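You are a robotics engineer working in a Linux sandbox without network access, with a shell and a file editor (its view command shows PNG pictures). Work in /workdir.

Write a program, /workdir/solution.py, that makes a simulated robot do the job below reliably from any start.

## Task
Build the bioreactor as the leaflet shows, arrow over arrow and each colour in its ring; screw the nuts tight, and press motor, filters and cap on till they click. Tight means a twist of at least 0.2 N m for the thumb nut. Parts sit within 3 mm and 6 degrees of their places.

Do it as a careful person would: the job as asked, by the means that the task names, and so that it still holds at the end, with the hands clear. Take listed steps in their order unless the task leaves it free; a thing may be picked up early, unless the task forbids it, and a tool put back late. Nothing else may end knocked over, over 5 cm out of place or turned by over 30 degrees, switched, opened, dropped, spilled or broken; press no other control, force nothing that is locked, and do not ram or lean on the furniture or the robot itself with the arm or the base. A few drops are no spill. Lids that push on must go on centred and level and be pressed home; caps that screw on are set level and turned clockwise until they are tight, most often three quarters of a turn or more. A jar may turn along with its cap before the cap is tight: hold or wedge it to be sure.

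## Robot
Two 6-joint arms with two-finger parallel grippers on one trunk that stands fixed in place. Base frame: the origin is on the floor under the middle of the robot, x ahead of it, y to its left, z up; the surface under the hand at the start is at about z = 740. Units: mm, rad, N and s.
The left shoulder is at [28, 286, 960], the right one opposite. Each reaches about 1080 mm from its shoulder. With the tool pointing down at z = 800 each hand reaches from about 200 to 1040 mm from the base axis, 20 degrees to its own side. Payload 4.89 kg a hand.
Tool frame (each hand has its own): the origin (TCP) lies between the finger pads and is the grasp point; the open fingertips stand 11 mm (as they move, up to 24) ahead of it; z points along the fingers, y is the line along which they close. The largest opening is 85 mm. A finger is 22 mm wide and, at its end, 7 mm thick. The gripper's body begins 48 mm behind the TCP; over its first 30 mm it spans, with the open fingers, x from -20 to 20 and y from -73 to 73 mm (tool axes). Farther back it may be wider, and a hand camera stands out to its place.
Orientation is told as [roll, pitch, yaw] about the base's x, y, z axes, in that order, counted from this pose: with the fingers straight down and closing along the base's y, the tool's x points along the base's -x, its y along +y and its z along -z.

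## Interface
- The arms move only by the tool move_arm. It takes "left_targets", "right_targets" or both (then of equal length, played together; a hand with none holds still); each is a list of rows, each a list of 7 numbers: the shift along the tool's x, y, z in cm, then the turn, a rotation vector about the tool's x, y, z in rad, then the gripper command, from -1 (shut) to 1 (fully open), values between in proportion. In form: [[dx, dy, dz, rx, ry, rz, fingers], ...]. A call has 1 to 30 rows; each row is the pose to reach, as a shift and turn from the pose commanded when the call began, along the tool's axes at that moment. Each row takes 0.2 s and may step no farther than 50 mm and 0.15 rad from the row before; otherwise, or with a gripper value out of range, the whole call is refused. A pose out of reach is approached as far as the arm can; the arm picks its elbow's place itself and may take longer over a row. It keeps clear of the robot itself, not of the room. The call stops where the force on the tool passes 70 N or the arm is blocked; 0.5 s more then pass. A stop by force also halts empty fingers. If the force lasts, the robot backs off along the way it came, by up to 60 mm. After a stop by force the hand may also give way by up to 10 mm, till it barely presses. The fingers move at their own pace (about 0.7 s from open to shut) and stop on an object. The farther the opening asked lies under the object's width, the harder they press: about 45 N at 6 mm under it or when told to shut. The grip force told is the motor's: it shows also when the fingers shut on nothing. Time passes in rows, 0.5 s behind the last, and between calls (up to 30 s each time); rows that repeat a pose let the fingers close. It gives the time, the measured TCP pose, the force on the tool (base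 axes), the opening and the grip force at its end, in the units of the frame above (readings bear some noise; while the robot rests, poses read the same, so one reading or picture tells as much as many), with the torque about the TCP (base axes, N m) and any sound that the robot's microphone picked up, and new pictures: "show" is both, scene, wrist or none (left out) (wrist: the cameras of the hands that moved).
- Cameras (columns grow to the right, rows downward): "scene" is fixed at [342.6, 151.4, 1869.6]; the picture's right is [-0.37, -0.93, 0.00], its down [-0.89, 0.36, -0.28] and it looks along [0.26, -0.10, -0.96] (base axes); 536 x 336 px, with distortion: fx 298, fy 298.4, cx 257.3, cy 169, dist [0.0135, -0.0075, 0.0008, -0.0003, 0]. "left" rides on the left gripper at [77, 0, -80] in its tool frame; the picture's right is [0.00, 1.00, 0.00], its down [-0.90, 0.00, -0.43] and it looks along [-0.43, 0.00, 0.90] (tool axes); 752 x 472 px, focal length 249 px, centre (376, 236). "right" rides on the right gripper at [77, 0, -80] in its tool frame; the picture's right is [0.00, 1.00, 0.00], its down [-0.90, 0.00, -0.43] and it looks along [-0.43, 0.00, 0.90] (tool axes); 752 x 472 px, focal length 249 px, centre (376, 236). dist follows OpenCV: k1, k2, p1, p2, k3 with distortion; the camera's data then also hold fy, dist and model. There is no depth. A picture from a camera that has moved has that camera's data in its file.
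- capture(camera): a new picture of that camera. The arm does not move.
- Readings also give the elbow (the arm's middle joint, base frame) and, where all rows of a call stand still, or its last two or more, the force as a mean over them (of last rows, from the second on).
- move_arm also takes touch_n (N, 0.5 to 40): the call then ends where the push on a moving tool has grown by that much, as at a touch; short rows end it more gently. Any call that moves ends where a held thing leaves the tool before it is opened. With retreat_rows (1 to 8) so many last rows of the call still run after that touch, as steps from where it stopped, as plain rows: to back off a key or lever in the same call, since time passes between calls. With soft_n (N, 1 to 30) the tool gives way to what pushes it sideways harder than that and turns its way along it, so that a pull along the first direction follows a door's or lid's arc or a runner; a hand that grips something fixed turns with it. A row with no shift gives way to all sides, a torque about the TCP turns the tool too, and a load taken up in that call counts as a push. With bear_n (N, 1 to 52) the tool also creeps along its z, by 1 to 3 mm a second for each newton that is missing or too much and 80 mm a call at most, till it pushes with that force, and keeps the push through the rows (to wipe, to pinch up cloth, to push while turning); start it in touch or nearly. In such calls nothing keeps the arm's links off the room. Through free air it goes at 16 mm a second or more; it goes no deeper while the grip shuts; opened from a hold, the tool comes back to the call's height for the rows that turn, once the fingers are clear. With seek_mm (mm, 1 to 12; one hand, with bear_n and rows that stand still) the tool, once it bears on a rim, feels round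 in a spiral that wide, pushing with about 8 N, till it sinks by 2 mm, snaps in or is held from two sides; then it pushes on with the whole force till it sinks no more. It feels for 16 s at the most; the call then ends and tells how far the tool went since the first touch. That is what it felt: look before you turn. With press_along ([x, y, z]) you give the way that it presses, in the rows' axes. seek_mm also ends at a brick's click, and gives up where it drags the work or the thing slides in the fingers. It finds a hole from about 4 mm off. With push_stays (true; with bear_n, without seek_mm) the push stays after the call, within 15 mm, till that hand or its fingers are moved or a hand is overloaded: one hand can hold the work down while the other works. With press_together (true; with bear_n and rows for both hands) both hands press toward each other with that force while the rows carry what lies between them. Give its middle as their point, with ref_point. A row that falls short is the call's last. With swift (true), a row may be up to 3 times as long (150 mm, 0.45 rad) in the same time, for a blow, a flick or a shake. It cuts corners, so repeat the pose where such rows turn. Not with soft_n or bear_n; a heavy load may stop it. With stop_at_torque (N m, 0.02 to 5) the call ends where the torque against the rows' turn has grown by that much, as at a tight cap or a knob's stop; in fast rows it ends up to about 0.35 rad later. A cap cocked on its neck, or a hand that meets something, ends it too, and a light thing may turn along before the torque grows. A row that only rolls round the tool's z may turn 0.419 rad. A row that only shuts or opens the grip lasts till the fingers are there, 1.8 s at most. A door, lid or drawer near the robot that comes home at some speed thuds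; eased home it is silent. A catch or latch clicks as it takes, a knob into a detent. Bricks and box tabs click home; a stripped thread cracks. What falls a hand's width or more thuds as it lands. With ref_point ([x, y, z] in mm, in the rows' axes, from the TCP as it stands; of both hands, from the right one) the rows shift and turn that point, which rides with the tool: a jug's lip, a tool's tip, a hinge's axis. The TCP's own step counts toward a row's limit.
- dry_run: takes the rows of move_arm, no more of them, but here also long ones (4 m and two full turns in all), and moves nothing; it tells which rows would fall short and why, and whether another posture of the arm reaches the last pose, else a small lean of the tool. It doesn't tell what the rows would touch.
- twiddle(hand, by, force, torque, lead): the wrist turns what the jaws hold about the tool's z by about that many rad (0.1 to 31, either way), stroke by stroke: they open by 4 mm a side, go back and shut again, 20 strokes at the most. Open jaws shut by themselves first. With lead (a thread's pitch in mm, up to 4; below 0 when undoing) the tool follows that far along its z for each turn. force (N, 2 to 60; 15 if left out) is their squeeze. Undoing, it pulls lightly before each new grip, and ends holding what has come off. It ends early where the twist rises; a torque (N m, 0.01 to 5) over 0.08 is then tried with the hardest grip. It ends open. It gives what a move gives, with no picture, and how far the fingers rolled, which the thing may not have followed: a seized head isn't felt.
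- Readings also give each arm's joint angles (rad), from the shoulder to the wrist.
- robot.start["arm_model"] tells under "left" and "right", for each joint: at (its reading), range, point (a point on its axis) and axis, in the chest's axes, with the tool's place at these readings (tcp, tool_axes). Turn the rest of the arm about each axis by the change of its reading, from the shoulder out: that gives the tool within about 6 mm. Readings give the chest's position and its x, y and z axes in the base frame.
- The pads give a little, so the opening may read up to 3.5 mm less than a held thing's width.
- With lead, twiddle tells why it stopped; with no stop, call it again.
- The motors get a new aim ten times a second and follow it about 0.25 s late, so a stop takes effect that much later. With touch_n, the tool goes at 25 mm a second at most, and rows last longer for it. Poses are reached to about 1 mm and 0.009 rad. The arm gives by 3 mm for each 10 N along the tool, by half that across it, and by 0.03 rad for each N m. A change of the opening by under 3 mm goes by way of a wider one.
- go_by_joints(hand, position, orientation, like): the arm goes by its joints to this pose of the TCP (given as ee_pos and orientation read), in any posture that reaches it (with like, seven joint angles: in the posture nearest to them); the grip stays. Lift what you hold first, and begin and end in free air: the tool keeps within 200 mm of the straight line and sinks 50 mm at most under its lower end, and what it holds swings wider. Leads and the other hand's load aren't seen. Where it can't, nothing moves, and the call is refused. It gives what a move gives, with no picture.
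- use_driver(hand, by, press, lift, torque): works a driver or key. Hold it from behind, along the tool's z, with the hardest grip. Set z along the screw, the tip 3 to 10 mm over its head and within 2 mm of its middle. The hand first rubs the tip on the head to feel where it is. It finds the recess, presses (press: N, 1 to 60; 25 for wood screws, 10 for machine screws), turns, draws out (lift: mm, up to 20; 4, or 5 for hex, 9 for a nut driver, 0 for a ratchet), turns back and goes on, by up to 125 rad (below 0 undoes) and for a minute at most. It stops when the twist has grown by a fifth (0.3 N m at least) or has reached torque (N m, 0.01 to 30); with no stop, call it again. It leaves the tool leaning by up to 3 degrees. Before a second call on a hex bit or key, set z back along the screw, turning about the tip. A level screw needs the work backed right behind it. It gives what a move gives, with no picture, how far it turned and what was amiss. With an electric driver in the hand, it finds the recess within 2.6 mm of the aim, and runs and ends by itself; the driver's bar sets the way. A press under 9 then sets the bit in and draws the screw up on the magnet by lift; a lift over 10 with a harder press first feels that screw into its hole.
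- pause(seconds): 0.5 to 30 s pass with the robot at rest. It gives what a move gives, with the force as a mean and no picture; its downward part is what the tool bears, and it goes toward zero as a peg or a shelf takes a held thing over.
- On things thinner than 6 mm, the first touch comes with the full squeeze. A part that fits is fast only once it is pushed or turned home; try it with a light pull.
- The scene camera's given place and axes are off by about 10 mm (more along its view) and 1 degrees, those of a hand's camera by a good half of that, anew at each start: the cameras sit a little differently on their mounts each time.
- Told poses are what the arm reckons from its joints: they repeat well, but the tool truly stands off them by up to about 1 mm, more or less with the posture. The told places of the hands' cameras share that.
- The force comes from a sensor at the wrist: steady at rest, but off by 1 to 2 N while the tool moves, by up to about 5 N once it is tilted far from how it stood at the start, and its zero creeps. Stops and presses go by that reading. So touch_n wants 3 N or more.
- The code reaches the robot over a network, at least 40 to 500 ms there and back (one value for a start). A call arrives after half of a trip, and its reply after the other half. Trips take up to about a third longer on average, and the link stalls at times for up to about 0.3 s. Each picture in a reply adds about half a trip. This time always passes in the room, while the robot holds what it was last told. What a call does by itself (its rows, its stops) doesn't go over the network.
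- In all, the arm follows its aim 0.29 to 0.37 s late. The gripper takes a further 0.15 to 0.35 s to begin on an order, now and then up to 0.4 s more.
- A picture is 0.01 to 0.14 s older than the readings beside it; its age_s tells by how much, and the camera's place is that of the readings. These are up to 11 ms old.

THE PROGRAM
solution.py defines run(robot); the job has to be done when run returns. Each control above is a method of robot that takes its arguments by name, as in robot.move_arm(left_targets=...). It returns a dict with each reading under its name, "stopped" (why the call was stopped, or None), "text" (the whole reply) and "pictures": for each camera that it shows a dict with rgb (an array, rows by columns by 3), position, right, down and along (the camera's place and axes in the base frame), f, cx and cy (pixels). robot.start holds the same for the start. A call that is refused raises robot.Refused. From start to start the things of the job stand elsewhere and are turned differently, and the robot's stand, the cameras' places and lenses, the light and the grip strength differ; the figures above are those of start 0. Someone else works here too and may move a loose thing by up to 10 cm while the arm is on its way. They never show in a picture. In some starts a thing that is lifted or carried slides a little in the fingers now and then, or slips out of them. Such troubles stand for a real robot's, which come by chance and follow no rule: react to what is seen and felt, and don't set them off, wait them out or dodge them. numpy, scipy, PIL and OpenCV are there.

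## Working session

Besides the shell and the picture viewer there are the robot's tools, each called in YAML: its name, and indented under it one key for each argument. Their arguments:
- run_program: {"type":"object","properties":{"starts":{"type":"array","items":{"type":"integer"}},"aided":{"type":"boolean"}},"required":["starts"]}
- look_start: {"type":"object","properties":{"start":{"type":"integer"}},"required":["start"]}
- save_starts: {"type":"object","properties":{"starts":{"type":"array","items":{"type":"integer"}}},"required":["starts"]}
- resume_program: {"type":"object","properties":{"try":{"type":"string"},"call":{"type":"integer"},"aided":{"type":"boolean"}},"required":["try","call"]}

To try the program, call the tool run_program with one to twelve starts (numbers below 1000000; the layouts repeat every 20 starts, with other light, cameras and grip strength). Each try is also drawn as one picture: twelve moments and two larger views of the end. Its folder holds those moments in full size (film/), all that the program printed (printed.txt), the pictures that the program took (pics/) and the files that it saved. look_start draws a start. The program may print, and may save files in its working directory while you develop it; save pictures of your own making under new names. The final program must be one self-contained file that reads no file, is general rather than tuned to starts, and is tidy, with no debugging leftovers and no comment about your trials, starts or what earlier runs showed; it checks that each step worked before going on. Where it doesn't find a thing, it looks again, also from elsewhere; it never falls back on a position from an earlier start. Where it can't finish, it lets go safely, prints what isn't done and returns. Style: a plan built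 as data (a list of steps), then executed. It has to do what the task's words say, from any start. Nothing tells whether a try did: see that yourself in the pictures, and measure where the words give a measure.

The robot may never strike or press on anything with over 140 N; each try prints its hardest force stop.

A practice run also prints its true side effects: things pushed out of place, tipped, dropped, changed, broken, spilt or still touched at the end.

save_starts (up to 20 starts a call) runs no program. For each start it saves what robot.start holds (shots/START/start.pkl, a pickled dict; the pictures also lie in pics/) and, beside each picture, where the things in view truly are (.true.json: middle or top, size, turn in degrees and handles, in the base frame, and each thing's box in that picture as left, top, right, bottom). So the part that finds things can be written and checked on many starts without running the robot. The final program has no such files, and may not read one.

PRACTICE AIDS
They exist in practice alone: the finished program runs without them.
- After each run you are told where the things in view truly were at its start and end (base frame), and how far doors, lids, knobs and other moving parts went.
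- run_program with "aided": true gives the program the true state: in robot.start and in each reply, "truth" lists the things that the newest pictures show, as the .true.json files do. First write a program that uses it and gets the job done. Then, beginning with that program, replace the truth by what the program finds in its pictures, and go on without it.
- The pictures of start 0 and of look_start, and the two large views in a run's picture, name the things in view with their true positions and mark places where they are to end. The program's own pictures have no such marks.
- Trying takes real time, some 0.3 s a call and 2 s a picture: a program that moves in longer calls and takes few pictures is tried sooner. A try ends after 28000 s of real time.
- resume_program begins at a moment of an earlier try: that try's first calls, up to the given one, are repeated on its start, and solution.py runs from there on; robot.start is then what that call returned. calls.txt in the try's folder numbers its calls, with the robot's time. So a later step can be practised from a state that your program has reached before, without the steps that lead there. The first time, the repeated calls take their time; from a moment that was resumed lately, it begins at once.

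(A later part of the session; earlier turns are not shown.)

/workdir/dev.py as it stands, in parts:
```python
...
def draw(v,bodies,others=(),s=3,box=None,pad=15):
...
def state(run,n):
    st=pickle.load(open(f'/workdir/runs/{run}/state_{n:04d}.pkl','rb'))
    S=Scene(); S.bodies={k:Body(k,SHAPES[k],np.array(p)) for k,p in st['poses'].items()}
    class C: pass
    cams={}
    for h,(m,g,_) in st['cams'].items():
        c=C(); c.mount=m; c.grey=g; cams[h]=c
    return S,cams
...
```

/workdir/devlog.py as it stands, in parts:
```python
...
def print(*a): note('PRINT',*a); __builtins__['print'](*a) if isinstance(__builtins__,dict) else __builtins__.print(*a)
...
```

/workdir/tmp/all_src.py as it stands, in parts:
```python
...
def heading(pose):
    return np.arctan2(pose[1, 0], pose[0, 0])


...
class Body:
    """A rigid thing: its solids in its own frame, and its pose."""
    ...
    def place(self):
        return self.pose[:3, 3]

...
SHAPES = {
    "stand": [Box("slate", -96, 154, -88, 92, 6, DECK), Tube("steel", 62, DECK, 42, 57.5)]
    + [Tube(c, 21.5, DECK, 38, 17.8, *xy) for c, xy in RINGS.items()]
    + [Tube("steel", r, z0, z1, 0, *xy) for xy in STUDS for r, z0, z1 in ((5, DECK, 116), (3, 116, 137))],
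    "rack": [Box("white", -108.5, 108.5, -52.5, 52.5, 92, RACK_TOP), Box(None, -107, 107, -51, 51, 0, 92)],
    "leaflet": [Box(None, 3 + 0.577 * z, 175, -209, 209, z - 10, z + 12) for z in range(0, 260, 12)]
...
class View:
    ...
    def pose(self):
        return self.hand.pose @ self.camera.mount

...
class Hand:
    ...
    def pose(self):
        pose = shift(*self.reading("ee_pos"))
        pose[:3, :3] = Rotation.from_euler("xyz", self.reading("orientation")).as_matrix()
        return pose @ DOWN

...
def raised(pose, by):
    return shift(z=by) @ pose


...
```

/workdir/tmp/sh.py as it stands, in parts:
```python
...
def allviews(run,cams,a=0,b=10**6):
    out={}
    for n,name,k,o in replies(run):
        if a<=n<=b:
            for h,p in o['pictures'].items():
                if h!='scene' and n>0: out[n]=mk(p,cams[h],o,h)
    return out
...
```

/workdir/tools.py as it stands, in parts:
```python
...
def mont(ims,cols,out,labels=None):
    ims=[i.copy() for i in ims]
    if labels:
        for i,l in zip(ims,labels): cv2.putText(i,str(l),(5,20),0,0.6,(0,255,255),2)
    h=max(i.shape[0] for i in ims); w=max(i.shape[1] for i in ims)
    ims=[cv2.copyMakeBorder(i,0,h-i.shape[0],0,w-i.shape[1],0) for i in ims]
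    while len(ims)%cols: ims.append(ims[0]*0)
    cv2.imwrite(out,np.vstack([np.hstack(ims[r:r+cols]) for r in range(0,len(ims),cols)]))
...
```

```bash
cd /workdir; ./lg 018_start32 "relay air filter" | head -150
```

```text
 >> relay air filter right 34.1 pitch 96 Grip(z=(15.899999999999999), width=28, depth=6, side=0.0, roll=0.0, flats=36) [[-0.93, 0.0, 0.36], [582.41, 183.02, 748.49]]
#375 r P -> t=1097.7 p=[511.1,-326.6,816.5] o=[-0.309,0.766,0.492] F=[0.6,0.4,1.7] Tz=0.06 w=40.3 g=0.1
 >> refit air filter 0.68 155 [ 0.09 -0. 0.1 ] 0.465
#376 r P touch_n=5 -> t=1100.6 p=[511.8,-326.6,771.8] o=[-0.309,0.768,0.501] F=[1.0,0.4,1.7] Tz=0.02 w=40.3 g=0.0
 >> refit air filter 0.51 206 [0.14 0.07 0.12] 0.4627
#377 r -> t=1102.1 p=[511.8,-326.6,771.7] o=[-0.309,0.775,0.501] F=[1.3,0.5,1.3] Tz=0.01 w=28.5 g=22.9
#378 r -> t=1103.5 p=[511.7,-326.7,796.8] o=[-0.309,0.775,0.501] F=[1.0,0.7,0.9] Tz=0.03 w=28.5 g=22.9
#379 r -> t=1111.3 p=[566.2,91.7,972.6] o=[-0.044,-0.276,2.726] F=[0.9,-0.6,-1.2] Tz=0.01 w=28.5 g=23.3
#380 r P -> t=1114.5 p=[583.6,182.7,799.8] o=[-0.002,-0.49,-3.141] F=[0.6,0.4,0.6] Tz=0.08 w=28.5 g=23.2
 >> in hand | 0.55 [-0.1 0.1 -0.1] [ 0. -0. 0.] | 0.52 [-0.5 0.1 0.1] [-0. -0. -3.] | 0.33 [-0.4 0.2 0.5] [ 1. -60. 8.]
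#381 r -> t=1116.4 p=[584.2,183.6,789.7] o=[-0.003,-0.49,-3.141] F=[0.5,0.4,0.6] Tz=0.1 w=28.5 g=23.0
#382 r touch_n=5 -> t=1117.5 p=[583.7,182.5,784.3] o=[-0.002,-0.49,-3.141] F=[1.1,0.2,0.1] Tz=0.08 w=28.5 g=22.9
#383 r touch_n=5 -> t=1118.7 p=[583.3,183.8,782.5] o=[-0.003,-0.49,-3.141] F=[0.6,-0.1,0.1] Tz=0.06 w=28.5 g=22.9
#384 r touch_n=5 -> t=1122.3 p=[584.3,182.6,768.8] o=[-0.003,-0.49,-3.141] F=[1.3,0.6,0.9] Tz=0.09 w=28.5 g=22.8 STOP=15 touch
 >> lowered [ 0.61 -0.51 -0.63] [ 0.001 0. -0. ]
#385 r -> t=1124.1 p=[584.3,182.6,768.8] o=[-0.003,-0.49,-3.141] F=[1.0,0.2,0.2] Tz=0.07 w=34.4 g=0.1
#386 r P -> t=1126.0 p=[583.8,182.8,823.4] o=[-0.003,-0.49,-3.141] F=[1.1,0.4,-0.4] Tz=0.05 w=34.4 g=0.0
 >> PRINT air filter: the air filter had to be set down first
#387 r P -> t=1128.0 p=[583.8,183.0,878.2] o=[-0.003,-0.49,-3.141] F=[1.0,0.2,0.3] Tz=0.06 w=34.4 g=0.0
 >> STATE 387 survey cpu 130 wall 2449
 >> locate air filter [(0.13), (0.38)] [ 537.5 -510. 740. ] 0
 >> search air filter 0.75 [582.2 182.3 743.8] 55
 >> close [(0.3), (0.22)] [582.9 182.9 745.6] 57
 >> search air filter 0.12 [588.4 184.8 740. ] 0
 >> locate air filter [(0.11), (0.37)] [ 537.5 -510. 740. ] 0
 >> search air filter 0.74 [583. 182.7 744.1] 57
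 >> close [(0.35), (0.27)] [583. 182.7 745.1] 56
 >> search air filter 0.09 [588.6 185.9 740. ] 0
 >> locate air filter [(0.13), (0.39)] [ 537.5 -510. 740. ] 0
 >> search air filter 0.74 [583.2 182.9 744.4] 57
 >> close [(0.33), (0.24)] [582.8 182.6 745.4] 56
 >> search air filter 0.15 [869.2 -85.1 884. ] 41
 >> STATE 440 air filter cpu 175 wall 2740
 >> PRINT air filter: the air filter is nowhere to be seen
 >> STATE 441 survey cpu 175 wall 2744
 >> locate air filter [(0.15), (0.29)] [ 535. -510. 740.] 0
 >> search air filter 0.65 [582.8 182.7 744.6] 56
 >> close [(0.28), (0.2)] [582.9 182.7 745.2] 56
 >> search air filter 0.15 [576.7 176.9 740. ] 0
 >> locate air filter [(0.1), (0.3)] [ 535. -510. 740.] 0
 >> search air filter 0.75 [583.1 182.8 745.2] 57
 >> close [(0.36), (0.28)] [582.8 182.8 745.5] 56
 >> search air filter 0.14 [888.2 365.7 903.4] 94
 >> locate air filter [(0.12), (0.32)] [ 535. -510. 740.] 0
 >> search air filter 0.74 [583.1 182.7 745.3] 57
 >> close [(0.32), (0.24)] [582.9 182.5 745.5] 56
 >> search air filter 0.61 [584. 182.9 750.9] 57
 >> close [(0.4), (0.32)] [582.9 182.8 745.5] 56
 >> STATE 499 air filter cpu 222 wall 3035
 >> PRINT air filter: the air filter is nowhere to be seen
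 >> STATE 500 survey cpu 222 wall 3039
 >> locate air filter [(0.15), (0.37)] [ 535. -510. 740.] 0
 >> search air filter 0.74 [582.7 182.5 745. ] 56
 >> close [(0.36), (0.28)] [582.9 182.7 745.5] 57
 >> search air filter 0.3 [558.8 186.1 770.3] 110
 >> close [(0.32), (0.0)] [582.9 182.8 745.6] 56
 >> locate air filter [(0.15), (0.28)] [573.3 183.5 740. ] 0
 >> search air filter 0.76 [583.1 182.6 745.5] 57
 >> close [(0.4), (0.32)] [582.9 182.7 745.3] 56
 >> search air filter 0.32 [556.7 186.3 774.2] 124
 >> close [(0.43), (0.05)] [582.8 182.8 745.4] 56
 >> locate air filter [(0.13), (0.31)] [573.1 183.4 740. ] 0
 >> search air filter 0.75 [583.3 182.5 745.8] 57
 >> close [(0.36), (0.28)] [582.9 182.9 745.3] 57
 >> search air filter 0.25 [576.4 176.7 740. ] 0
 >> STATE 563 air filter cpu 271 wall 3348
 >> PRINT air filter: the air filter is nowhere to be seen
 >> STATE 564 survey cpu 271 wall 3351
 >> locate air filter [(0.16), (0.43)] [ 535. -510. 740.] 0
 >> search air filter 0.73 [583.2 183. 746. ] 57
 >> close [(0.36), (0.28)] [582.7 182.8 745. ] 56
 >> search air filter 0.37 [554.5 186.8 768.6] 104
 >> close [(0.36), (0.06)] [582.8 183.1 745.3] 55
 >> locate air filter [(0.15), (0.44)] [ 535. -510. 740.] 0
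 >> search air filter 0.74 [583.4 182.8 746.3] 58
 >> close [(0.34), (0.25)] [583.1 182.7 745.5] 57
 >> search air filter 0.33 [590.4 182.2 761.6] 78
 >> close [(0.45), (0.14)] [582.8 182.9 745.3] 56
 >> STATE 610 air filter cpu 301 wall 3552
 >> step air filter right 12.9 pitch 12
#612 r -> t=2125.1 p=[525.1,66.0,1061.4] o=[0.002,0.648,2.581] F=[-0.3,-2.9,-2.4] Tz=0.23 w=18.1 g=0.0
#613 r P -> t=2128.7 p=[541.1,185.3,818.9] o=[-0.002,0.771,3.098] F=[0.1,-3.8,-3.2] Tz=0.36 w=18.1 g=0.0
 >> refit air filter 0.49 93 [0.04 0. 0.04] 0.1158
#614 r P touch_n=5 -> t=2131.6 p=[544.3,184.3,776.5] o=[0.0,0.78,3.1] F=[0.4,-3.7,-3.3] Tz=0.35 w=18.1 g=0.1
 >> refit air filter 0.59 122 [0.04 0.04 0.05] 0.1158
#615 r -> t=2133.1 p=[544.3,184.2,776.4] o=[0.0,0.78,3.1] F=[0.1,-3.5,-3.5] Tz=0.34 w=5.5 g=21.1
#616 r -> t=2134.4 p=[544.3,184.1,801.4] o=[0.0,0.78,3.1] F=[0.0,-4.0,-4.1] Tz=0.34 w=5.5 g=21.1
#617 r -> t=2142.1 p=[580.5,73.9,1024.2] o=[0.0,0.227,0.595] F=[0.4,0.3,-1.1] Tz=0.05 w=5.5 g=21.2
#618 r P -> t=2147.4 p=[609.0,-14.0,963.5] o=[0.002,-0.204,-1.384] F=[-0.2,-0.7,-0.9] Tz=0.06 w=5.5 g=20.7
 >> in hand | 0.60 [0.1 0. 0. ] [-0. -0. 0.] | 0.50 [0.1 0. 0.6] [-1. -0. 0.] | 0.39 [-2.3 0. 0.9] [ -1. -98. -0.]
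 >> refit head plate 0.57 199 [ 0.97 0.35 -0. ] -0.0102
 >> refit sparger 0.46 51 [-0.09 0.58 -0. ] 0.0
#619 r P -> t=2149.3 p=[609.9,-13.1,956.2] o=[0.0,-0.209,-1.398] F=[0.1,-0.8,-1.4] Tz=0.04 w=5.5 g=20.7
 >> in hand | 0.63 [ 0.1 -0. 0. ] [ 0. 0. -0.] | 0.53 [ 0.1 -0. 0.4] [ 0. -0. -0.] | 0.38 [-2.4 -0.1 0.7] [ 0. -100. -0.]
 >> refit head plate 0.61 197 [ 0.43 -0.16 -0. ] -0.0033
 >> refit sparger 0.52 42 [ 0.07 0.22 -0. ] -0.0
#620 r touch_n=5 -> t=2151.4 p=[610.8,-13.2,952.5] o=[0.0,-0.209,-1.398] F=[0.0,-0.9,-1.5] Tz=0.05 w=5.5 g=21.2
#621 r touch_n=5 -> t=2152.5 p=[610.9,-12.2,950.1] o=[0.0,-0.209,-1.398] F=[0.0,-0.7,-0.7] Tz=0.04 w=5.5 g=20.6
#622 r touch_n=5 -> t=2155.8 p=[610.9,-13.4,939.2] o=[0.0,-0.209,-1.398] F=[0.3,-0.4,-0.5] Tz=0.03 w=5.2 g=20.9 STOP=14 touch ['heard: snap']
 >> lowered [ 0.17 -0.3 0.77] [-0.002 -0. 0.001]
#623 r -> t=2157.1 p=[611.0,-13.4,939.2] o=[0.0,-0.209,-1.398] F=[0.2,-0.7,-1.0] Tz=0.03 w=10.7 g=0.1
#624 r P -> t=2159.1 p=[610.9,-13.5,994.2] o=[0.0,-0.209,-1.398] F=[0.1,-0.6,-1.8] Tz=0.02 w=10.7 g=0.0
 >> STATE 624 exhaust filter cpu 306 wall 3620
 >> step exhaust filter right 3.9 pitch 0
#625 r P -> t=2164.8 p=[535.3,-511.0,825.6] o=[0.003,0.005,-0.349] F=[0.4,-0.6,-0.6] Tz=0.02 w=18.1 g=0.1
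 >> refit exhaust filter 0.67 152 [ 0.87 -0.24 0. ] -0.3491
#626 r P touch_n=5 -> t=2167.4 p=[537.1,-511.4,787.0] o=[0.004,-0.003,-0.349] F=[0.6,-0.9,-1.4] Tz=0.04 w=18.1 g=0.0
 >> refit exhaust filter 0.65 104 [ 0.49 -0.19 0. ] -0.3491
#627 r -> t=2169.0 p=[537.1,-511.4,786.9] o=[0.004,-0.003,-0.349] F=[0.6,-0.9,-1.3] Tz=0.05 w=6.3 g=22.2
#628 r -> t=2170.4 p=[536.9,-511.2,811.7] o=[0.004,-0.003,-0.349] F=[0.3,-1.1,-2.4] Tz=0.03 w=6.3 g=21.9
#629 r P -> t=2176.0 p=[645.5,-36.1,989.9] o=[0.002,0.003,0.515] F=[0.4,-0.8,-1.5] Tz=0.02 w=6.3 g=22.7
 >> in hand | 0.69 [-0. -0.1 -0. ] [ 0. -0. -0.] | 0.62 [-0. -0.1 -0. ] [ 0. -0. -0.] | 0.44 [-1.9 0.2 0.6] [ -3. -80. -0.]
 >> refit head plate 0.86 185 [ 0.33 0.22 -0. ] 0.0031
 >> refit condenser 0.44 34 [-0.09 -0.02 -0. ] 0.0
#630 r P -> t=2177.6 p=[644.3,-36.8,981.6] o=[-0.005,-0.002,0.524] F=[0.4,-1.0,-1.5] Tz=0.02 w=6.3 g=22.7
 >> in hand | 0.73 [-0. -0. -0.] [ 0. 0. -0.] | 0.67 [-0. -0. -0.] [ 0. -0. -0.] | 0.44 [-0.5 0.1 -0. ] [ -3. -21. 1.]
 >> refit head plate 0.82 199 [-0.12 0.02 -0. ] 0.0006
 >> refit condenser 0.57 18 [0.18 0.06 0. ] 0.0
#631 r touch_n=5 -> t=2179.2 p=[644.8,-35.5,980.0] o=[0.002,-0.009,0.524] F=[0.1,-0.6,-1.5] Tz=0.03 w=6.3 g=22.3
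#632 r touch_n=5 -> t=2180.3 p=[644.3,-36.7,976.6] o=[0.002,0.003,0.524] F=[0.4,-0.8,-1.1] Tz=0.04 w=6.3 g=22.6
#633 r touch_n=5 -> t=2183.6 p=[644.9,-35.8,965.7] o=[0.002,-0.01,0.524] F=[0.6,-0.9,-0.5] Tz=0.06 w=6.3 g=22.0 STOP=13 touch ['heard: snap']
 >> lowered [0.38 0.31 0.74] [ 0.005 -0.005 0. ]
#634 r -> t=2184.9 p=[644.9,-35.8,965.7] o=[0.002,-0.008,0.524] F=[0.1,-0.7,-1.3] Tz=0.04 w=11.8 g=0.0
#635 r P -> t=2186.8 p=[644.7,-35.9,1020.9] o=[0.002,-0.01,0.524] F=[0.4,-0.8,-2.1] Tz=0.02 w=11.8 g=0.0
 >> PRINT The bioreactor is built.
 >> END wall 3667
```

```bash
cd /workdir; cat tmp/rp.py; cat tmp/sh.py; cat tmp/v5.py; ls runs/018_start30 | head -60; ls runs/018_start32/pics | wc -l
```

```text
"""replay helpers: a Builder at a saved state with the run's replies"""
exec(open('/workdir/tmp/sh.py').read())
import glob,re
_R={}
class Stop(Exception): pass
def builder(run,n):
    if run not in _R: _R.clear(); _R[run]=replies(run)
    R=_R[run]
    rb=Replay.__new__(Replay); rb.R=R; rb.start=R[0][3]; rb.i=n
    B=Builder(rb)
    st=pickle.load(open(f'/workdir/runs/{run}/state_{n:04d}.pkl','rb'))
    B.scene.bodies={k:Body(k,SHAPES[k],np.array(p)) for k,p in st['poses'].items()}; B.built=list(st['built']); B.scene.spread=st['spread']
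    for h in B.hands:
        h.camera.mount,h.camera.grey,h.opening=st['cams'][h.name]; h.reply={**R[n][3],'pictures':{}}
    return B,rb
def states(run,part):
    return [int(x) for x in re.findall(rf'STATE (\d+) {part} cpu',open(f'/workdir/runs/{run}/calls.log').read())]
def note(*a): pass
"""shape fitting helpers"""
exec(open('/workdir/dev.py').read())
from scipy.optimize import minimize
def allviews(run,cams,a=0,b=10**6):
    out={}
    for n,name,k,o in replies(run):
        if a<=n<=b:
            for h,p in o['pictures'].items():
                if h!='scene' and n>0: out[n]=mk(p,cams[h],o,h)
    return out
def score(body,views,others):
    s=0;c=0
    for v in views:
        own,uv,normal=visible_edges(body,v,others)
        if len(own)>5:
            k=contrast(v,uv,normal,np.array([-0.5,0.,0.5])).mean(1)
            s+=np.sqrt(k).mean(); c+=1
    return s/max(c,1)
def shapefit(name,make,p0,pose,views,others,steps=(0.8,0.4,0.2,0.1),free=(0,1)):
    p=np.r_[p0,0,0,0].astype(float); n=len(p0)
    f=lambda p: score(Body(name,make(*p[:n]),shift(*p[n:])@pose),views,others)
    best=f(p)
    for st in steps:
        for it in range(6):
            imp=False
            for k in list(range(n))+[n+j for j in free]:
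                for d in (st,-st):
                    q=p.copy(); q[k]+=d; s=f(q)
                    if s>best+1e-5: best,p,imp=s,q,True; break
            if not imp: break
    return p,best,Body(name,make(*p[:n]),shift(*p[n:])@pose)
def sheet(b,views,others,out='tmp/a.png',size=330,cols=4):
    ims=[]
    for v in views:
        U=visible_edges(b,v,others)[1]
        if len(U)<5: continue
        ims.append(draw(v,[b],others,s=-size,pad=10))
    TL.mont(ims,cols,out)
"""v5 RUN STATE x,y,z size [from to] : nearest raw crops round a point"""
exec(open('/workdir/tmp/sh.py').read())
run,n=sys.argv[1],int(sys.argv[2]); P=np.array(eval(sys.argv[3]),float); size=float(sys.argv[4])
a,b=(int(sys.argv[5]),int(sys.argv[6])) if len(sys.argv)>5 else (0,10**6)
S,cams=state(run,n); V=allviews(run,cams,a,b)
vs=sorted([(np.linalg.norm(v.eye-P),k,v) for k,v in V.items() if v.shows(P[None])[0]],key=first)
ims=[];eyes=[]
for d,k,v in vs:
    if any(np.linalg.norm(v.eye-e)<25 for e in eyes): continue
    eyes.append(v.eye)
    uv=v.pixels(P); r=int(size*v.f/((P-v.eye)@v.pose[:3,2]))+4
    im=cv2.getRectSubPix(np.ascontiguousarray(v.rgb[...,::-1]),(2*r,2*r),tuple(map(float,uv)))
    im=cv2.resize((255*(im/255.)**0.8).astype(np.uint8),(380,380),interpolation=cv2.INTER_CUBIC); cv2.putText(im,f'{k} d{d:.0f}',(5,20),0,0.6,(0,255,255),2); ims.append(im)
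    if len(ims)==8: break
TL.mont(ims,4,sys.argv[7] if len(sys.argv)>7 else 'tmp/a.png')
calls.log
calls.txt
film
film.png
pics
printed.txt
replies.pkl
solution.py
state_0013.pkl
state_0025.pkl
state_0036.pkl
state_0047.pkl
state_0059.pkl
state_0065.pkl
state_0078.pkl
state_0085.pkl
state_0103.pkl
state_0115.pkl
state_0148.pkl
state_0162.pkl
state_0173.pkl
state_0185.pkl
state_0215.pkl
state_0227.pkl
state_0257.pkl
state_0269.pkl
state_0299.pkl
state_0345.pkl
state_0357.pkl
state_0369.pkl
state_0382.pkl
state_0394.pkl
state_0405.pkl
state_0417.pkl
state_0428.pkl
state_0439.pkl
state_0452.pkl
state_0464.pkl
662
```

```bash
cd /workdir; cat devlog.py
```

```text
# ---- development wrapper (not part of the final program)
import pickle as _pk, base64 as _b64, traceback as _tb, time as _time
class _Log:
    def __init__(s,r):
        s._r=r; s.start=r.start; s.Refused=r.Refused; s.n=_N0; s.f=open('calls.log','w'); s.p=open('replies.pkl','wb'); s.keep(None,None,r.start)
    def keep(s,name,k,o):
        o=dict(o); o['pictures']={c:{**p,'rgb':cv2.imencode('.png',p['rgb'])[1]} for c,p in (o.get('pictures') or {}).items()}
        _pk.dump((s.n,name,k,o),s.p); s.p.flush()
    def __getattr__(s,name):
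        fn=getattr(s._r,name)
        def call(**k):
            if _time.time()-_T0>_WALL: note('WATCHDOG'); raise SystemError('wall')
            o=fn(**k); s.n+=1; s.keep(name,k,o)
            h=k.get('hand') or k.get('camera') or ('left' if 'left_targets' in k else 'right')
            opt=' '.join(f'{a}={np.round(b,2) if isinstance(b,(list,float)) else b}' for a,b in k.items() if not a.endswith('_targets') and b!='none')
            rows=k.get(h+'_targets')
            line=f"#{s.n} {name if name!='move_arm' else ''}{h[0]} {opt}"
            if rows: line+=f" n={len(rows)} {[round(v,2) for v in rows[-1]]}".replace(', ',',').replace('-0.0,','0,').replace('0.0,','0,')
            if h+'_ee_pos' in o:
                line+=f" -> t={o['time']} p={o[h+'_ee_pos']} o={o[h+'_orientation']} F={o[h+'_force']} T={o[h+'_torque']} w={o[h+'_gripper_width']} g={o[h+'_grip_force']}".replace(', ',',')
                ex=[l for l in o['text'].split('\n') if l and not l.startswith(('left_','right_','time','chest','left joints','right joints','pictures','stopped'))]
                if o['stopped']: line+=f" STOP={o['stopped'].split(';')[0]}"
                if ex: line+=f" {ex}"
            s.f.write(line+'\n'); s.f.flush()
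            return o
        return call
def print(*a): note('PRINT',*a); __builtins__['print'](*a) if isinstance(__builtins__,dict) else __builtins__.print(*a)
def note(*a):
    _LOG.f.write('   >> '+' '.join(str(x) for x in a)+'\n'); _LOG.f.flush()
def _save(self,part):
    st=dict(n=_LOG.n,part=part,poses={k:b.pose for k,b in self.scene.bodies.items()},built=list(self.built),spread=self.scene.spread,cams={h.name:(h.camera.mount,h.camera.grey,h.opening) for h in self.hands})
    _pk.dump(st,open(f'state_{_LOG.n:04d}.pkl','wb')); note('STATE',_LOG.n,part,'cpu',round(_time.process_time()),'wall',round(_time.time()-_T0))
_survey=Builder.survey
def _survey2(self):
    if self.scene.bodies: _save(self,'survey')
    return _survey(self)
Builder.survey=_survey2
_do=Builder.do
def _do2(self,step):
    if any(w in step.part or w==step.action for w in _SKIP.get(_KEY,_SKIP.get(None,()))): return
    if step.part in self.built and step.action!='screw': return
    _save(self,step.part)
    if step.part==_UNTIL or step.part==_UNTILS.get(_KEY): raise SystemError('until')
    return _do(self,step)
Builder.do=_do2
_attempt=Builder.attempt
def _attempt2(self,step):
    if not _GOON: return _attempt(self,step)
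    if step.base and step.base not in self.built and self.scene.bodies: return True
    if not _attempt(self,step): print('DEV GAVE UP',step.part)
    return True
Builder.attempt=_attempt2
_insert=Builder.insert
_DROPPED=set()
def _insert2(self,hand,step,seat):
    for w in _DROP.get(_KEY,_DROP.get(None,())):
        w,_,share=w.partition('@')
        if w in step.part and step.part not in _DROPPED:
            _DROPPED.add(step.part)
            tool=raised(self.scene[step.base].pose@seat@inverse(hand.load.pose),step.entry+16)
            self.park(next(o for o in self.hands if o is not hand))
            poses=hand.path([*plan_route(hand,tool,self.scene.but(step.part)),tool],45)
            k=max(1,int(len(poses)*float(share or 0.3))); note('DEV DROP',step.part,k,len(poses))
            hand.play(poses[:k]); hand.load=None; hand.grip(hand.width+14); hand.grip(0)
            raise Trouble(f'the {step.part} was dropped for practice')
    return _insert(self,hand,step,seat)
Builder.insert=_insert2
_init=Builder.__init__
def _init2(self,robot):
    if _STATE:
        st=_pk.loads(_b64.b64decode(_STATE)); robot.start={**st['start'],**{k:v for k,v in robot.start.items() if k!='pictures'},'pictures':st['start']['pictures']}
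    _init(self,robot); globals()['_B']=self
    if _STATE:
        self.scene.bodies={k:Body(k,SHAPES[k],np.array(p)) for k,p in st['poses'].items()}; self.built=st['built']; self.scene.spread=np.array(st['spread'])
        for h in self.hands:
            m,g,h.opening=st['cams'][h.name]; h.camera.mount=np.array(m); h.camera.grey=np.array(g,np.float32); h.reply={**h.reply,'pictures':{}}
        if _RESURVEY: self.survey()
Builder.__init__=_init2
_run=run
def run(robot):
    global _LOG,_T0,_KEY
    _KEY=tuple(round(v) for v in robot.start['left_ee_pos'][:2])
    _T0=_time.time()
    np.set_printoptions(precision=3,suppress=True,linewidth=170)
    _LOG=_Log(robot)
    try: _run(_LOG)
    except SystemError: pass
    except Exception: note(_tb.format_exc()); print(_tb.format_exc()[-600:])
    note('END wall',round(_time.time()-_T0))
```

```bash
cd /workdir; python3 tmp/v5.py 018_start32 440 583,183,755 30 388 440 tmp/a.png
```

```text
(no output)
```

View /workdir/tmp/a.png

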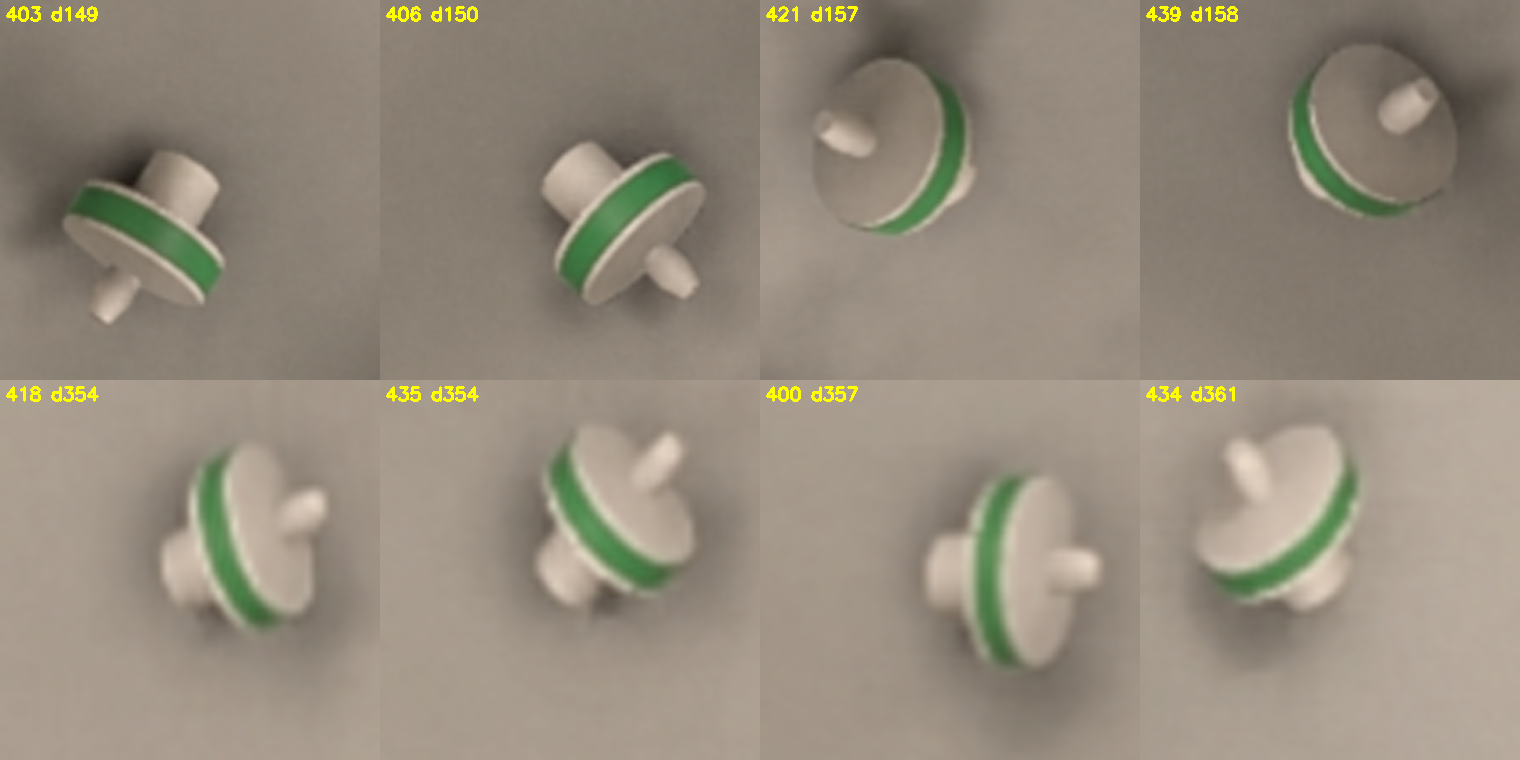

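```bash
cd /workdir; sed -n 1,200p dev.py | grep -n "def " ; cat > tmp/d30.py <<'E'
exec(open('/workdir/tmp/rp.py').read())
run='018_start30'
S,cams=state(run,115); V=allviews(run,cams,115,175)
print(S['stand'].place,heading(S['stand'].pose))
S2,_=state(run,162); print(S2['stand'].place,heading(S2['stand'].pose))
S3,_=state(run,173); print(S3['stand'].place,heading(S3['stand'].pose))
S4,_=state(run,148); print(S4['stand'].place,heading(S4['stand'].pose))
for n in (13,25,36,47,59,65,78,85,103):
    s,_=state(run,n); print(n,s['stand'].place.round(2),round(heading(s['stand'].pose),4))
ims=[]
for k,st in ((121,S['stand']),(121,S4['stand']),(167,S2['stand']),(167,S3['stand'])):
    v=V[k]
    plate=Body('head plate',SHAPES['head plate'],S3['head plate'].pose.copy()); plate.pose=raised(plate.pose,36)
    oth=[b for n,b in S.bodies.items() if n not in('stand','head plate')]+[plate] if hasattr(S,'bodies') else None
    ims.append(draw(v,[st],oth,s=-750,pad=10))
TL.mont(ims,2,'tmp/a.png')
E
python3 tmp/d30.py; ./lg 018_start30 "step vessel" "step head plate" | grep ">>" 
```

```text
10:def hand_pose(o,h):
12:def mk(p,cam,o,h): return View(p,cam,gripper(o[h+'_gripper_width'],hand_pose(o,h)))
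13:def dm(c):
15:def draw(v,bodies,others=(),s=3,box=None,pad=15):
27:def show(b): return f"{b.name}: {b.place} yaw {np.degrees(heading(b.pose)):.2f} lean {np.degrees(lean(b.pose)):.2f}"
28:def replies(run):
40:    def __init__(s,run):
42:    def __getattr__(s,name):
43:        def call(**k):
46:def state(run,n):
54:def viewof(R,n,cams):
57:def poseof(R,n,h): return hand_pose([r for r in R if r[0]==n][0][3],h)
[816.04  -8.37 740.  ] 1.5742040573013665
[816.38  -8.9  740.  ] 1.5728428912579422
[816.42  -9.95 740.  ] 1.5750979424167284
[812.69  -8.09 740.  ] 1.5416513801390535
13 [816.51  -9.48 740.  ] 1.5731
25 [816.05  -8.   740.  ] 1.5743
36 [815.31  -7.76 740.  ] 1.5733
47 [815.68  -7.96 740.  ] 1.5733
59 [816.73  -9.57 740.  ] 1.5748
65 [816.73  -9.57 740.  ] 1.5748
78 [816.52  -9.02 740.  ] 1.5748
85 [816.52  -9.02 740.  ] 1.5748
103 [816.36  -8.61 740.  ] 1.575
 >> step vessel left 1.8 pitch 14
 >> refit vessel 0.62 267 [0.1 0.86 0. ] 0.1745
 >> refit vessel 0.59 230 [-0.21 0.75 0. ] 0.1745
 >> in hand | 0.63 [-0. 0.3 0.1] [-1. -1. 0.] | 0.58 [-0. -0.1 0.5] [ 3. -1. 0.] | 0.33 [-0.4 0. 0.4] [ 2. -4. 1.]
 >> refit stand 0.55 812 [ 0.83 -1.56 -0. ] 0.0018
 >> in hand | 0.70 [-0. -0. 0.] [ 1. -1. 0.] | 0.66 [-0.1 -0.3 0.3] [ 4. -1. 0.] | 0.41 [-0.2 -0.3 0.3] [ 3. -2. 0.]
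 >> refit stand 0.54 753 [ 0.11 -0. -0. ] -0.0001
 >> lowered [ 0.03 -0.15 -0.28] [ 0.004 -0.002 0.006]
 >> refit stand 0.61 837 [ 0.11 -0.05 -0. ] -0.0002
 >> refit vessel 0.67 164 [-0.01 -0.12 0. ] 0.0
 >> STATE 59 gasket cpu 24 wall 311
 >> step gasket right 10.9 pitch 0
 >> refit gasket 0.77 326 [-0.19 1.34 -0. ] 0.3491
 >> refit gasket 0.69 285 [-0.14 1.43 -0. ] 0.3491
 >> PRINT gasket: the gasket slipped
 >> STATE 65 survey cpu 29 wall 345
 >> confirm condenser 0.33 [0.4 0.4 0. ]
 >> confirm sparger 0.42 [ 0.4 0.3 -0. ]
 >> locate gasket [(0.06), (0.72)] [636. -35.7 740. ] 0
 >> locate condenser [(0.48)] [ 880.2 -406.8 832. ] 0
 >> locate sparger [(0.57)] [ 833.8 -463.1 764. ] 0
 >> STATE 78 gasket cpu 35 wall 410
 >> step gasket right 11.0 pitch 0
 >> refit gasket 0.72 333 [ 0.05 0.35 -0. ] 0.3491
 >> refit gasket 0.69 285 [ 0.26 0.16 -0. ] 0.3491
 >> PRINT gasket: the gasket slipped
 >> STATE 85 survey cpu 43 wall 453
 >> confirm condenser 0.45 [-0.3 -0.1 0. ]
 >> locate gasket [(0.33), -0.1] [816.9 -8.9 844.4] 1
 >> search gasket 0.78 [787.7 -9.4 855.4] 5
 >> close [(0.73), (0.65)] [787.3 -9. 854.2] 5
 >> STATE 103 gasket cpu 54 wall 546
 >> step gasket right 12.4 pitch 0
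 >> refit gasket 0.77 326 [ 0.08 -0.24 0. ] -0.0
 >> refit gasket 0.7 282 [ 0.27 -0.13 0. ] 0.0
 >> in hand | 0.68 [-0. -0.5 0.2] [ 2. 0. -0.] | 0.62 [-0.1 -0.5 0.6] [ 5. -0. -0.] | 0.38 [-0.1 -0.4 0.6] [ 6. -2. 0.]
 >> refit stand 0.57 559 [-0.22 0.08 -0. ] -0.0011
 >> refit vessel 0.44 46 [-0.06 -0.16 -0. ] 0.0
 >> in hand | 0.70 [-0. -0.1 0.2] [ 2. 0. -0.] | 0.62 [-0.1 -0. 0.3] [ 3. -0. -0.] | 0.38 [-0. -0. 0.2] [ 4. 1. -2.]
 >> refit stand 0.57 568 [-0.12 0.31 -0. ] 0.0006
 >> refit vessel 0.73 18 [ 0.07 -0.03 0. ] 0.0
 >> lowered [-0.35 -0.05 0.3 ] [ 0.008 -0.002 -0.004]
 >> refit stand 0.63 654 [ 0.02 -0.14 0. ] -0.0003
 >> refit vessel 0.0 0 [0. 0. 0.] 0.0
 >> refit gasket 0.68 360 [0.15 0.36 0. ] 0.0
 >> STATE 115 head plate cpu 60 wall 592
```

View /workdir/tmp/a.png

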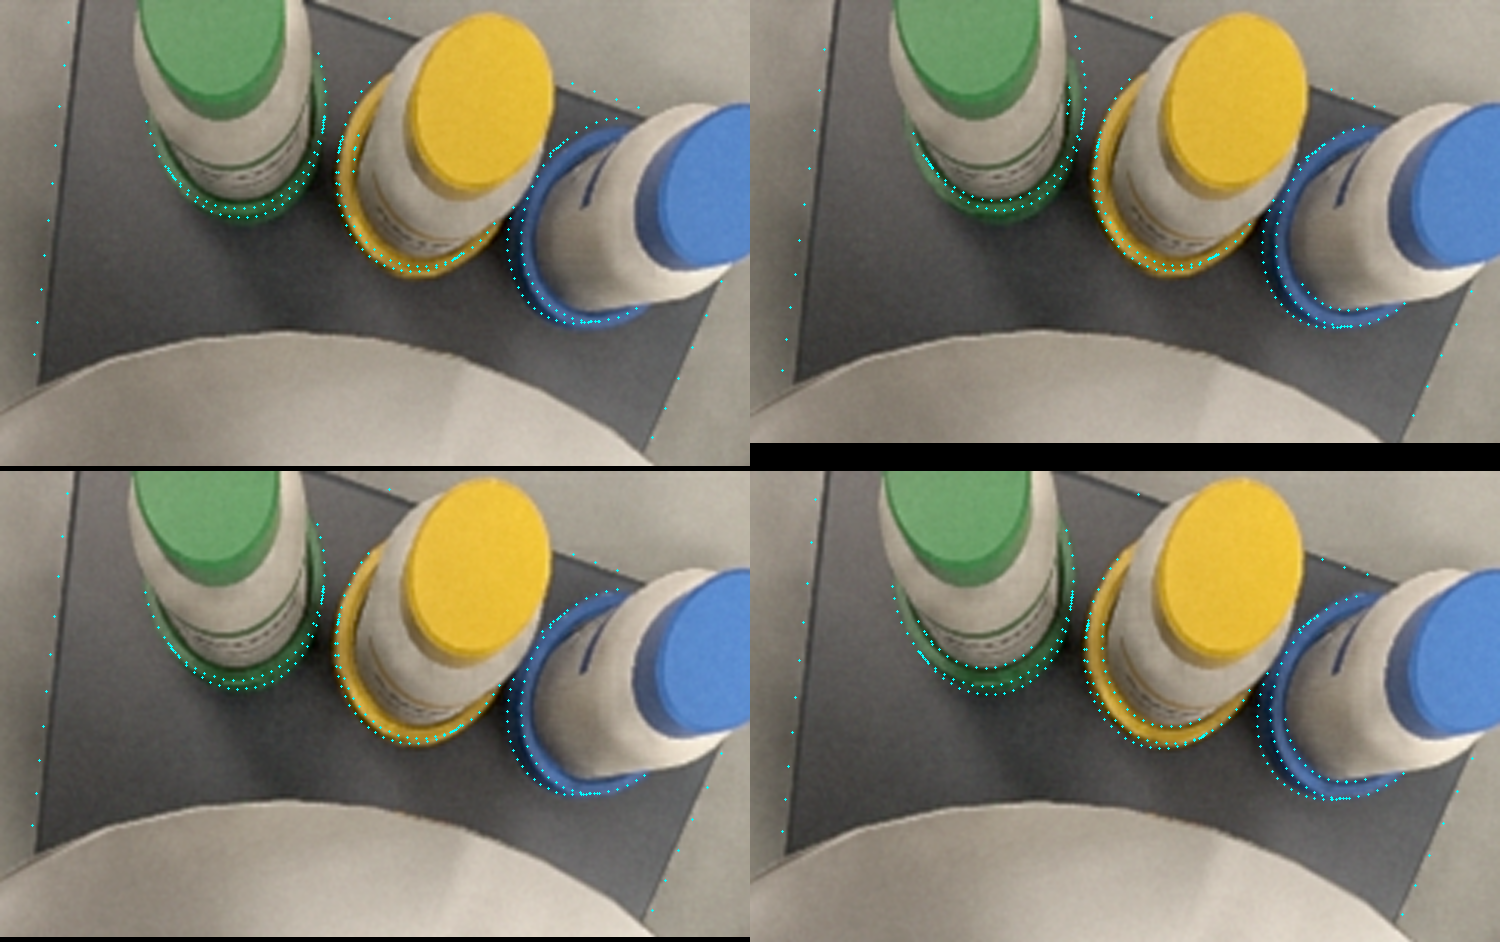

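```bash
cd /workdir; for r in runs/01[3-8]*; do n=$(basename $r); echo "== $n: $(./lg $n 'step head plate' 'nut 1 cpu' | grep -E 'refit stand|lowered|sought' | sed -E 's/ >> refit stand ([0-9.]+) ([0-9]+) \[([^]]*)\] (.*)/(\2: \3 ; \4)/; s/ >> (lowered|sought) \[([^]]*)\].*/\1[\2]/' | tr '\n' ' ' | cut -c1-330)"; done
```

```text
== 013_start1:  >> refit stand 0.71 [ 0.18 -1.12 -0. ] 0.0036  >> refit stand 0.69 [ 0.01 -0.4 -0. ] -0.0009 lowered[ 0.74 -0.62 20. ] sought[ 2.34 -0.12 14. ]  >> refit stand 0.73 [ 0.17 0.14 -0. ] -0.0007  >> refit stand 0.75 [-0.48 -0.2 -0. ] -0.0013 lowered[ 0.59 -0.26 20.35] sought[ 3.59 -3.16 15.55]  >> refit stand 0.78 [ 0.67 -0.05 -0. 
== 013_start2:  >> refit stand 0.78 [ 0.75 -0.32 0. ] 0.0002  >> refit stand 0.7 [-0.47 0.53 -0.02] -0.0 lowered[ 0.35 -0.16 -0.46]  >> refit stand 0.69 [ 0.28 0.2 -0.02] -0.0018 lowered[-0.17 0.04 -0.9 ] lowered[-0.41 0.14 -1.73] lowered[-0.2 -0.19 -1.23] lowered[ 0.11 0.31 -0.89] lowered[0.26 0.66 0.35] lowered[0.25 0.23 6.6 ] 
== 013_start5:  >> refit stand 0.75 [ 1.04 0.4 -0.01] -0.0046  >> refit stand 0.76 [-0.1 0. -0.01] 0.0004 lowered[-0.33 0.17 -0.43]  >> refit stand 0.8 [-0.3 -0.1 -0.01] -0.0006 lowered[ 0.3 0.08 -0.48] lowered[ 0.78 -0.13 -1.41] lowered[ 0.13 0.06 -1.2 ] lowered[ 0.26 0.75 -1.1 ] lowered[ 0.38 -0.26 0.55] lowered[ 0.24 0.43 -3.3 ] lowered[ 0.
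== 014_start0:  >> refit stand 0.7 [ 1.64 1.22 -0. ] 0.0012  >> refit stand 0.71 [ 0.14 0.28 -0. ] -0.0004 lowered[-0.5 -0.67 18.2 ] lowered[-0.4 -1.17 7.6 ]  >> refit stand 0.72 [-0. -0.02 0. ] 0.001  >> refit stand 0.77 [-0.38 0.27 -0. ] -0.0012 lowered[ 0.15 -0.99 18.36] lowered[-0.45 -0.79 17.86]  >> refit stand 0.78 [ 0.3 -0.22 0. ] 0.001
== 014_start10:  >> refit stand 0.76 [ 1.06 0.36 -0. ] 0.006  >> refit stand 0.7 [ 0.08 0.32 -0. ] -0.0008 lowered[-0.64 -0.47 16.86] lowered[-0.34 0.23 1.16]  >> refit stand 0.66 [-0.95 -0.73 -0. ] -0.004 
== 014_start3:  >> refit stand 0.68 [ 0.46 0.23 -0. ] -0.0002  >> refit stand 0.7 [ 0.12 -0.47 -0. ] -0.0 lowered[-0.54 -0.43 21.07] lowered[-0.24 -0.33 20.87]  >> refit stand 0.7 [-0.1 0.62 -0. ] 0.0004  >> refit stand 0.68 [-0.2 -0.78 -0. ] -0.0004 lowered[-0.31 -0.69 20.97] lowered[-0.31 0.11 21.17]  >> refit stand 0.64 [-0.14 0.1 -0. ] -0.
== 014_start4: lowered[ 0.13 -1.02 -16.2 ] lowered[ 0.04 0.68 -16.2 ] 
== 015_start11:  >> refit stand 0.69 [ 0.84 -1.84 -0. ] -0.0003  >> refit stand 0.6 [ 0.57 -0.24 -0. ] -0.0007 lowered[ 0.18 0.3 18.26] lowered[-0.22 0.2 17.76]  >> refit stand 0.7 [-0.65 -0.32 0. ] -0.0001  >> refit stand 0.61 [ 0.34 0.1 -0. ] 0.0002 lowered[ 0.01 0.22 17.59] lowered[-0.59 0.42 17.09]  >> refit stand 0.69 [-0.14 0.22 0. ] 0.00
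== 015_start12:  >> refit stand 0.72 [ 0.62 0.12 -0. ] -0.0016  >> refit stand 0.72 [-0.06 -0.01 -0. ] -0.0003 lowered[-0.2 -0.46 -0.29]  >> refit stand 0.75 [-0.25 -0.03 -0. ] -0.0002 lowered[0.19 0.15 0.15] lowered[ 0. -0.36 -0.77] lowered[-0.11 -0.38 -0.97] lowered[ 0.78 0.47 -0.79] lowered[-0.25 0.17 0.51] lowered[0.78 0.14 7.09] sought[ 0.
== 015_start16:  >> refit stand 0.72 [-0.17 -0.47 -0. ] 0.0003  >> refit stand 0.74 [-0.27 0.02 -0. ] -0.0004 lowered[-0.15 0.4 0.11]  >> refit stand 0.75 [ 0.41 -0.01 -0. ] 0.0001 lowered[ 0.06 -0.35 -0.34] lowered[0.19 0.35 1.61] lowered[-0.22 0.12 -0.82] lowered[ 0.67 0.29 11.33] sought[ 0.47 2.29 -1.97] lowered[-0.42 0.27 0.09] lowered[0.34
== 015_start4:  >> refit stand 0.68 [ 1.44 -0.56 -0. ] 0.0003  >> refit stand 0.68 [-0.03 -0.32 -0. ] 0.0002 lowered[-0.77 0.13 17.56] lowered[-0.67 0.33 0.76]  >> refit stand 0.52 [-0.3 0.13 -0. ] -0.0004 
== 016_start12:  >> refit stand 0.73 [ 0.42 0.7 -0. ] -0.0028  >> refit stand 0.74 [ 0.12 -0.47 -0. ] -0.0002 lowered[ 0.67 -0.15 -0.39]  >> refit stand 0.7 [-0.53 -0.08 -0. ] -0.0005 
== 016_start13:  >> refit stand 0.74 [ 0.13 0.92 -0. ] -0.0009  >> refit stand 0.71 [ 0.18 -0.21 -0. ] 0.0003 lowered[-0.24 0.28 -0.29]  >> refit stand 0.66 [-0.05 0.21 -0. ] 0.0007 
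== 016_start3:  >> refit stand 0.64 [ 0.39 0.5 -0. ] -0.0012  >> refit stand 0.69 [-0.04 -0.3 -0. ] -0.0006 lowered[ 0.2 -0.14 -0.75]  >> refit stand 0.66 [-0.14 0.73 -0. ] -0.0005 
== 016_start4:  >> refit stand 0.49 [ 1.45 -0.95 -0. ] 0.0051  >> refit stand 0.49 [ 0.01 -0.01 -0. ] -0.0001 lowered[-0.5 0.5 16.98] lowered[-0.1 0.6 0.08]  >> refit stand 0.55 [ 0.05 -0.01 -0. ] -0.0002 
== 017_start28: (12:  1.36 -1.68 -0.  ; -0.001) (15: -0.12 0.22 0.  ; -0.0012) lowered[-0.27 0.24 16.34] lowered[-0.17 0.24 3.04] (15: -0.31 0.14 0.  ; -0.0006) (14:  0.37 -0.28 -0.  ; -0.0002) lowered[-0.1 1.16 15.98] lowered[-0.5 -0.04 -1.02] (85: -0.45 0.07 -0.  ; 0.0002) 
== 017_start31: (7:  0.55 -1.39 -0.  ; 0.0037) (12:  0.26 -0.21 -0.  ; -0.0007) lowered[-0.6 0.61 18.4 ] lowered[-1. 0.81 8.1 ] (8: -0.24 0.07 0.  ; 0.0001) (13:  0.06 -0.21 -0.  ; -0.0007) lowered[-0.54 0.61 16.84] lowered[-0.84 0.71 -0.06] (70: -0.33 -0.07 0.  ; -0.0033) 
== 017_start34: (148:  1.02 -0.18 0.  ; 0.0052) (158:  0.65 -0.26 0.  ; 0.005) lowered[-0.62 0.7 16.73] lowered[-0.92 0.5 6.53] (133: 0.17 0.16 0.  ; 0.0035) (159:  0.24 -0.1 -0.  ; 0.0012) lowered[-0.9 0.44 16.23] lowered[-0.9 0.54 5.93] (141:  0.97 -0.43 -0.  ; 0.006) (153: -0.17 -0.14 -0.  ; -0.0001) lowered[-0.37 0.26 16.92] lowered[-0.57 1
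== 017_start35: (17:  1.28 -1.65 -0.  ; 0.0015) (17: -0.39 -0.07 0.  ; 0.002) lowered[-0.19 0.83 17.76] lowered[-0.29 0.33 3.26] (19: 0.05 0.09 0.  ; -0.0021) (19: 0.04 0.17 0.  ; 0.0004) lowered[ 0.01 0.57 17.8 ] lowered[-0.09 0.27 0.9 ] (91: -0.39 -0.35 -0.  ; -0.0026) 
== 017_start36: (105:  0.31 0.51 -0.  ; -0.0022) (115:  0.05 -0.12 -0.  ; 0.0002) lowered[-0.05 -0.22 -0.24] (195: -0.48 -0.12 -0.  ; 0.0016) 
== 017_start37: (29:  0.55 0.38 -0.  ; 0.0019) (42:  0.03 0.02 -0.  ; -0.0006) lowered[0.05 0.09 0.61] (129: -0.22 -0.1 -0.  ; -0.0003) 
== 017_start38: (38:  0.33 -0.71 -0.  ; 0.0) (40: -0.02 0.07 0.  ; 0.002) lowered[-0.22 -0.02 17.86] lowered[-0.42 0.38 0.56] (86: 0.11 0.09 0.  ; -0.0) 
== 017_start39: (120:  0.48 0.25 -0.  ; 0.0035) (131:  0.22 0.22 -0.  ; 0.0016) lowered[-0.39 -0.33 0.45] (236: -0.51 -0.22 -0.  ; -0.0063) 
== 018_start20: (13:  1.69 0.64 -0.  ; 0.0047) (15:  0.22 0.14 -0.  ; -0.0025) lowered[-0.67 -0.02 17.63] sought[-0.67 -0.12 -0.47] (84:  0.14 -0.76 -0.  ; -0.0) 
== 018_start21: (19:  0.27 -1.43 -0.  ; 0.0015) (21: -0.2 0.25 0.  ; -0.001) lowered[ 0.14 0.32 17.83] sought[-0.16 0.72 0.03] (90:  0.03 -0.24 -0.  ; -0.0021) 
== 018_start22: (56:  0.79 0.2 -0.  ; -0.0003) (71: -0.55 0.16 -0.  ; -0.0005) lowered[0.05 0.21 0.54] (153: -0.2 -0.68 -0.  ; 0.0007) 
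== 018_start25: (42:  0.35 0.57 -0.  ; 0.0001) (54: -0.08 -0.17 -0.  ; -0.0016) lowered[ 0.33 0.21 -0.1 ] (135:  0.05 -0.1 -0.  ; 0.001) 
== 018_start26: (138: -0.53 -0.02 -0.  ; 0.0017) (146: -0.15 0.36 -0.  ; 0.001) lowered[ 0.44 -0.02 -0.23] (236:  0.32 -0.61 -0.  ; -0.0011) 
== 018_start27: (19: -0.91 -1.41 -0.  ; 0.0012) (27: -0.16 0.2 -0.  ; -0.0007) lowered[ 0.28 0.48 -0.56] (95: -0.11 -0.05 -0.  ; 0.0) 
== 018_start29: (73:  0.23 -0.99 -0.  ; 0.0049) (109: -0.35 0.39 -0.  ; 0.0059) lowered[ 0.33 0.4 14.45] sought[-0.17 -0.4 -0.35] (178:  0.16 -0.18 -0.  ; -0.0058) 
== 018_start30: (227: -2.48 -0.11 -0.  ; -0.0254) (249: -1.64 0.61 0.  ; -0.0103) lowered[-0.09 -0. 19.02] sought[-1.19 0.1 18.82] (222:  0.57 -0.1 0.  ; 0.0043) (232:  0.03 -0.01 -0.  ; -0.0015) lowered[ 0.48 -0.15 23.64] sought[ 0.78 0.05 23.64] (234: -0.06 0.02 0.  ; 0.0006) (224:  0.23 -0.14 0.  ; -0.0002) lowered[-0.39 -0.17 18.63] sought[
== 018_start32: (32:  0.15 0.45 -0.  ; -0.0005) (47:  0.39 0.13 -0.  ; 0.0004) lowered[ 0.33 0.35 -0.37] (129: -0.28 -0.35 -0.  ; -0.0002) 
== 018_start33: (233:  0.43 -0.16 0.  ; -0.0009) (237: -0.12 0.21 -0.  ; -0.0032) lowered[-0.18 0.21 -0.82] (254: -0.15 -0.06 -0.  ; 0.0036) 
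== 018_start34: (134:  0.16 -0.1 -0.  ; 0.0044) (141:  0.19 -0.05 -0.  ; 0.0038) lowered[-0.21 0.36 14.6 ] sought[-0.41 0.36 -1.3 ] (254: -0.29 0.23 0.  ; -0.0053) 
== 018_start39: (219: -0.11 -0.27 0.  ; 0.0009) (228: -0.06 0.05 0.  ; -0.0009) lowered[ 0.09 0.29 -0.21] (267: -0.09 0.09 -0.  ; -0.0002) 
```

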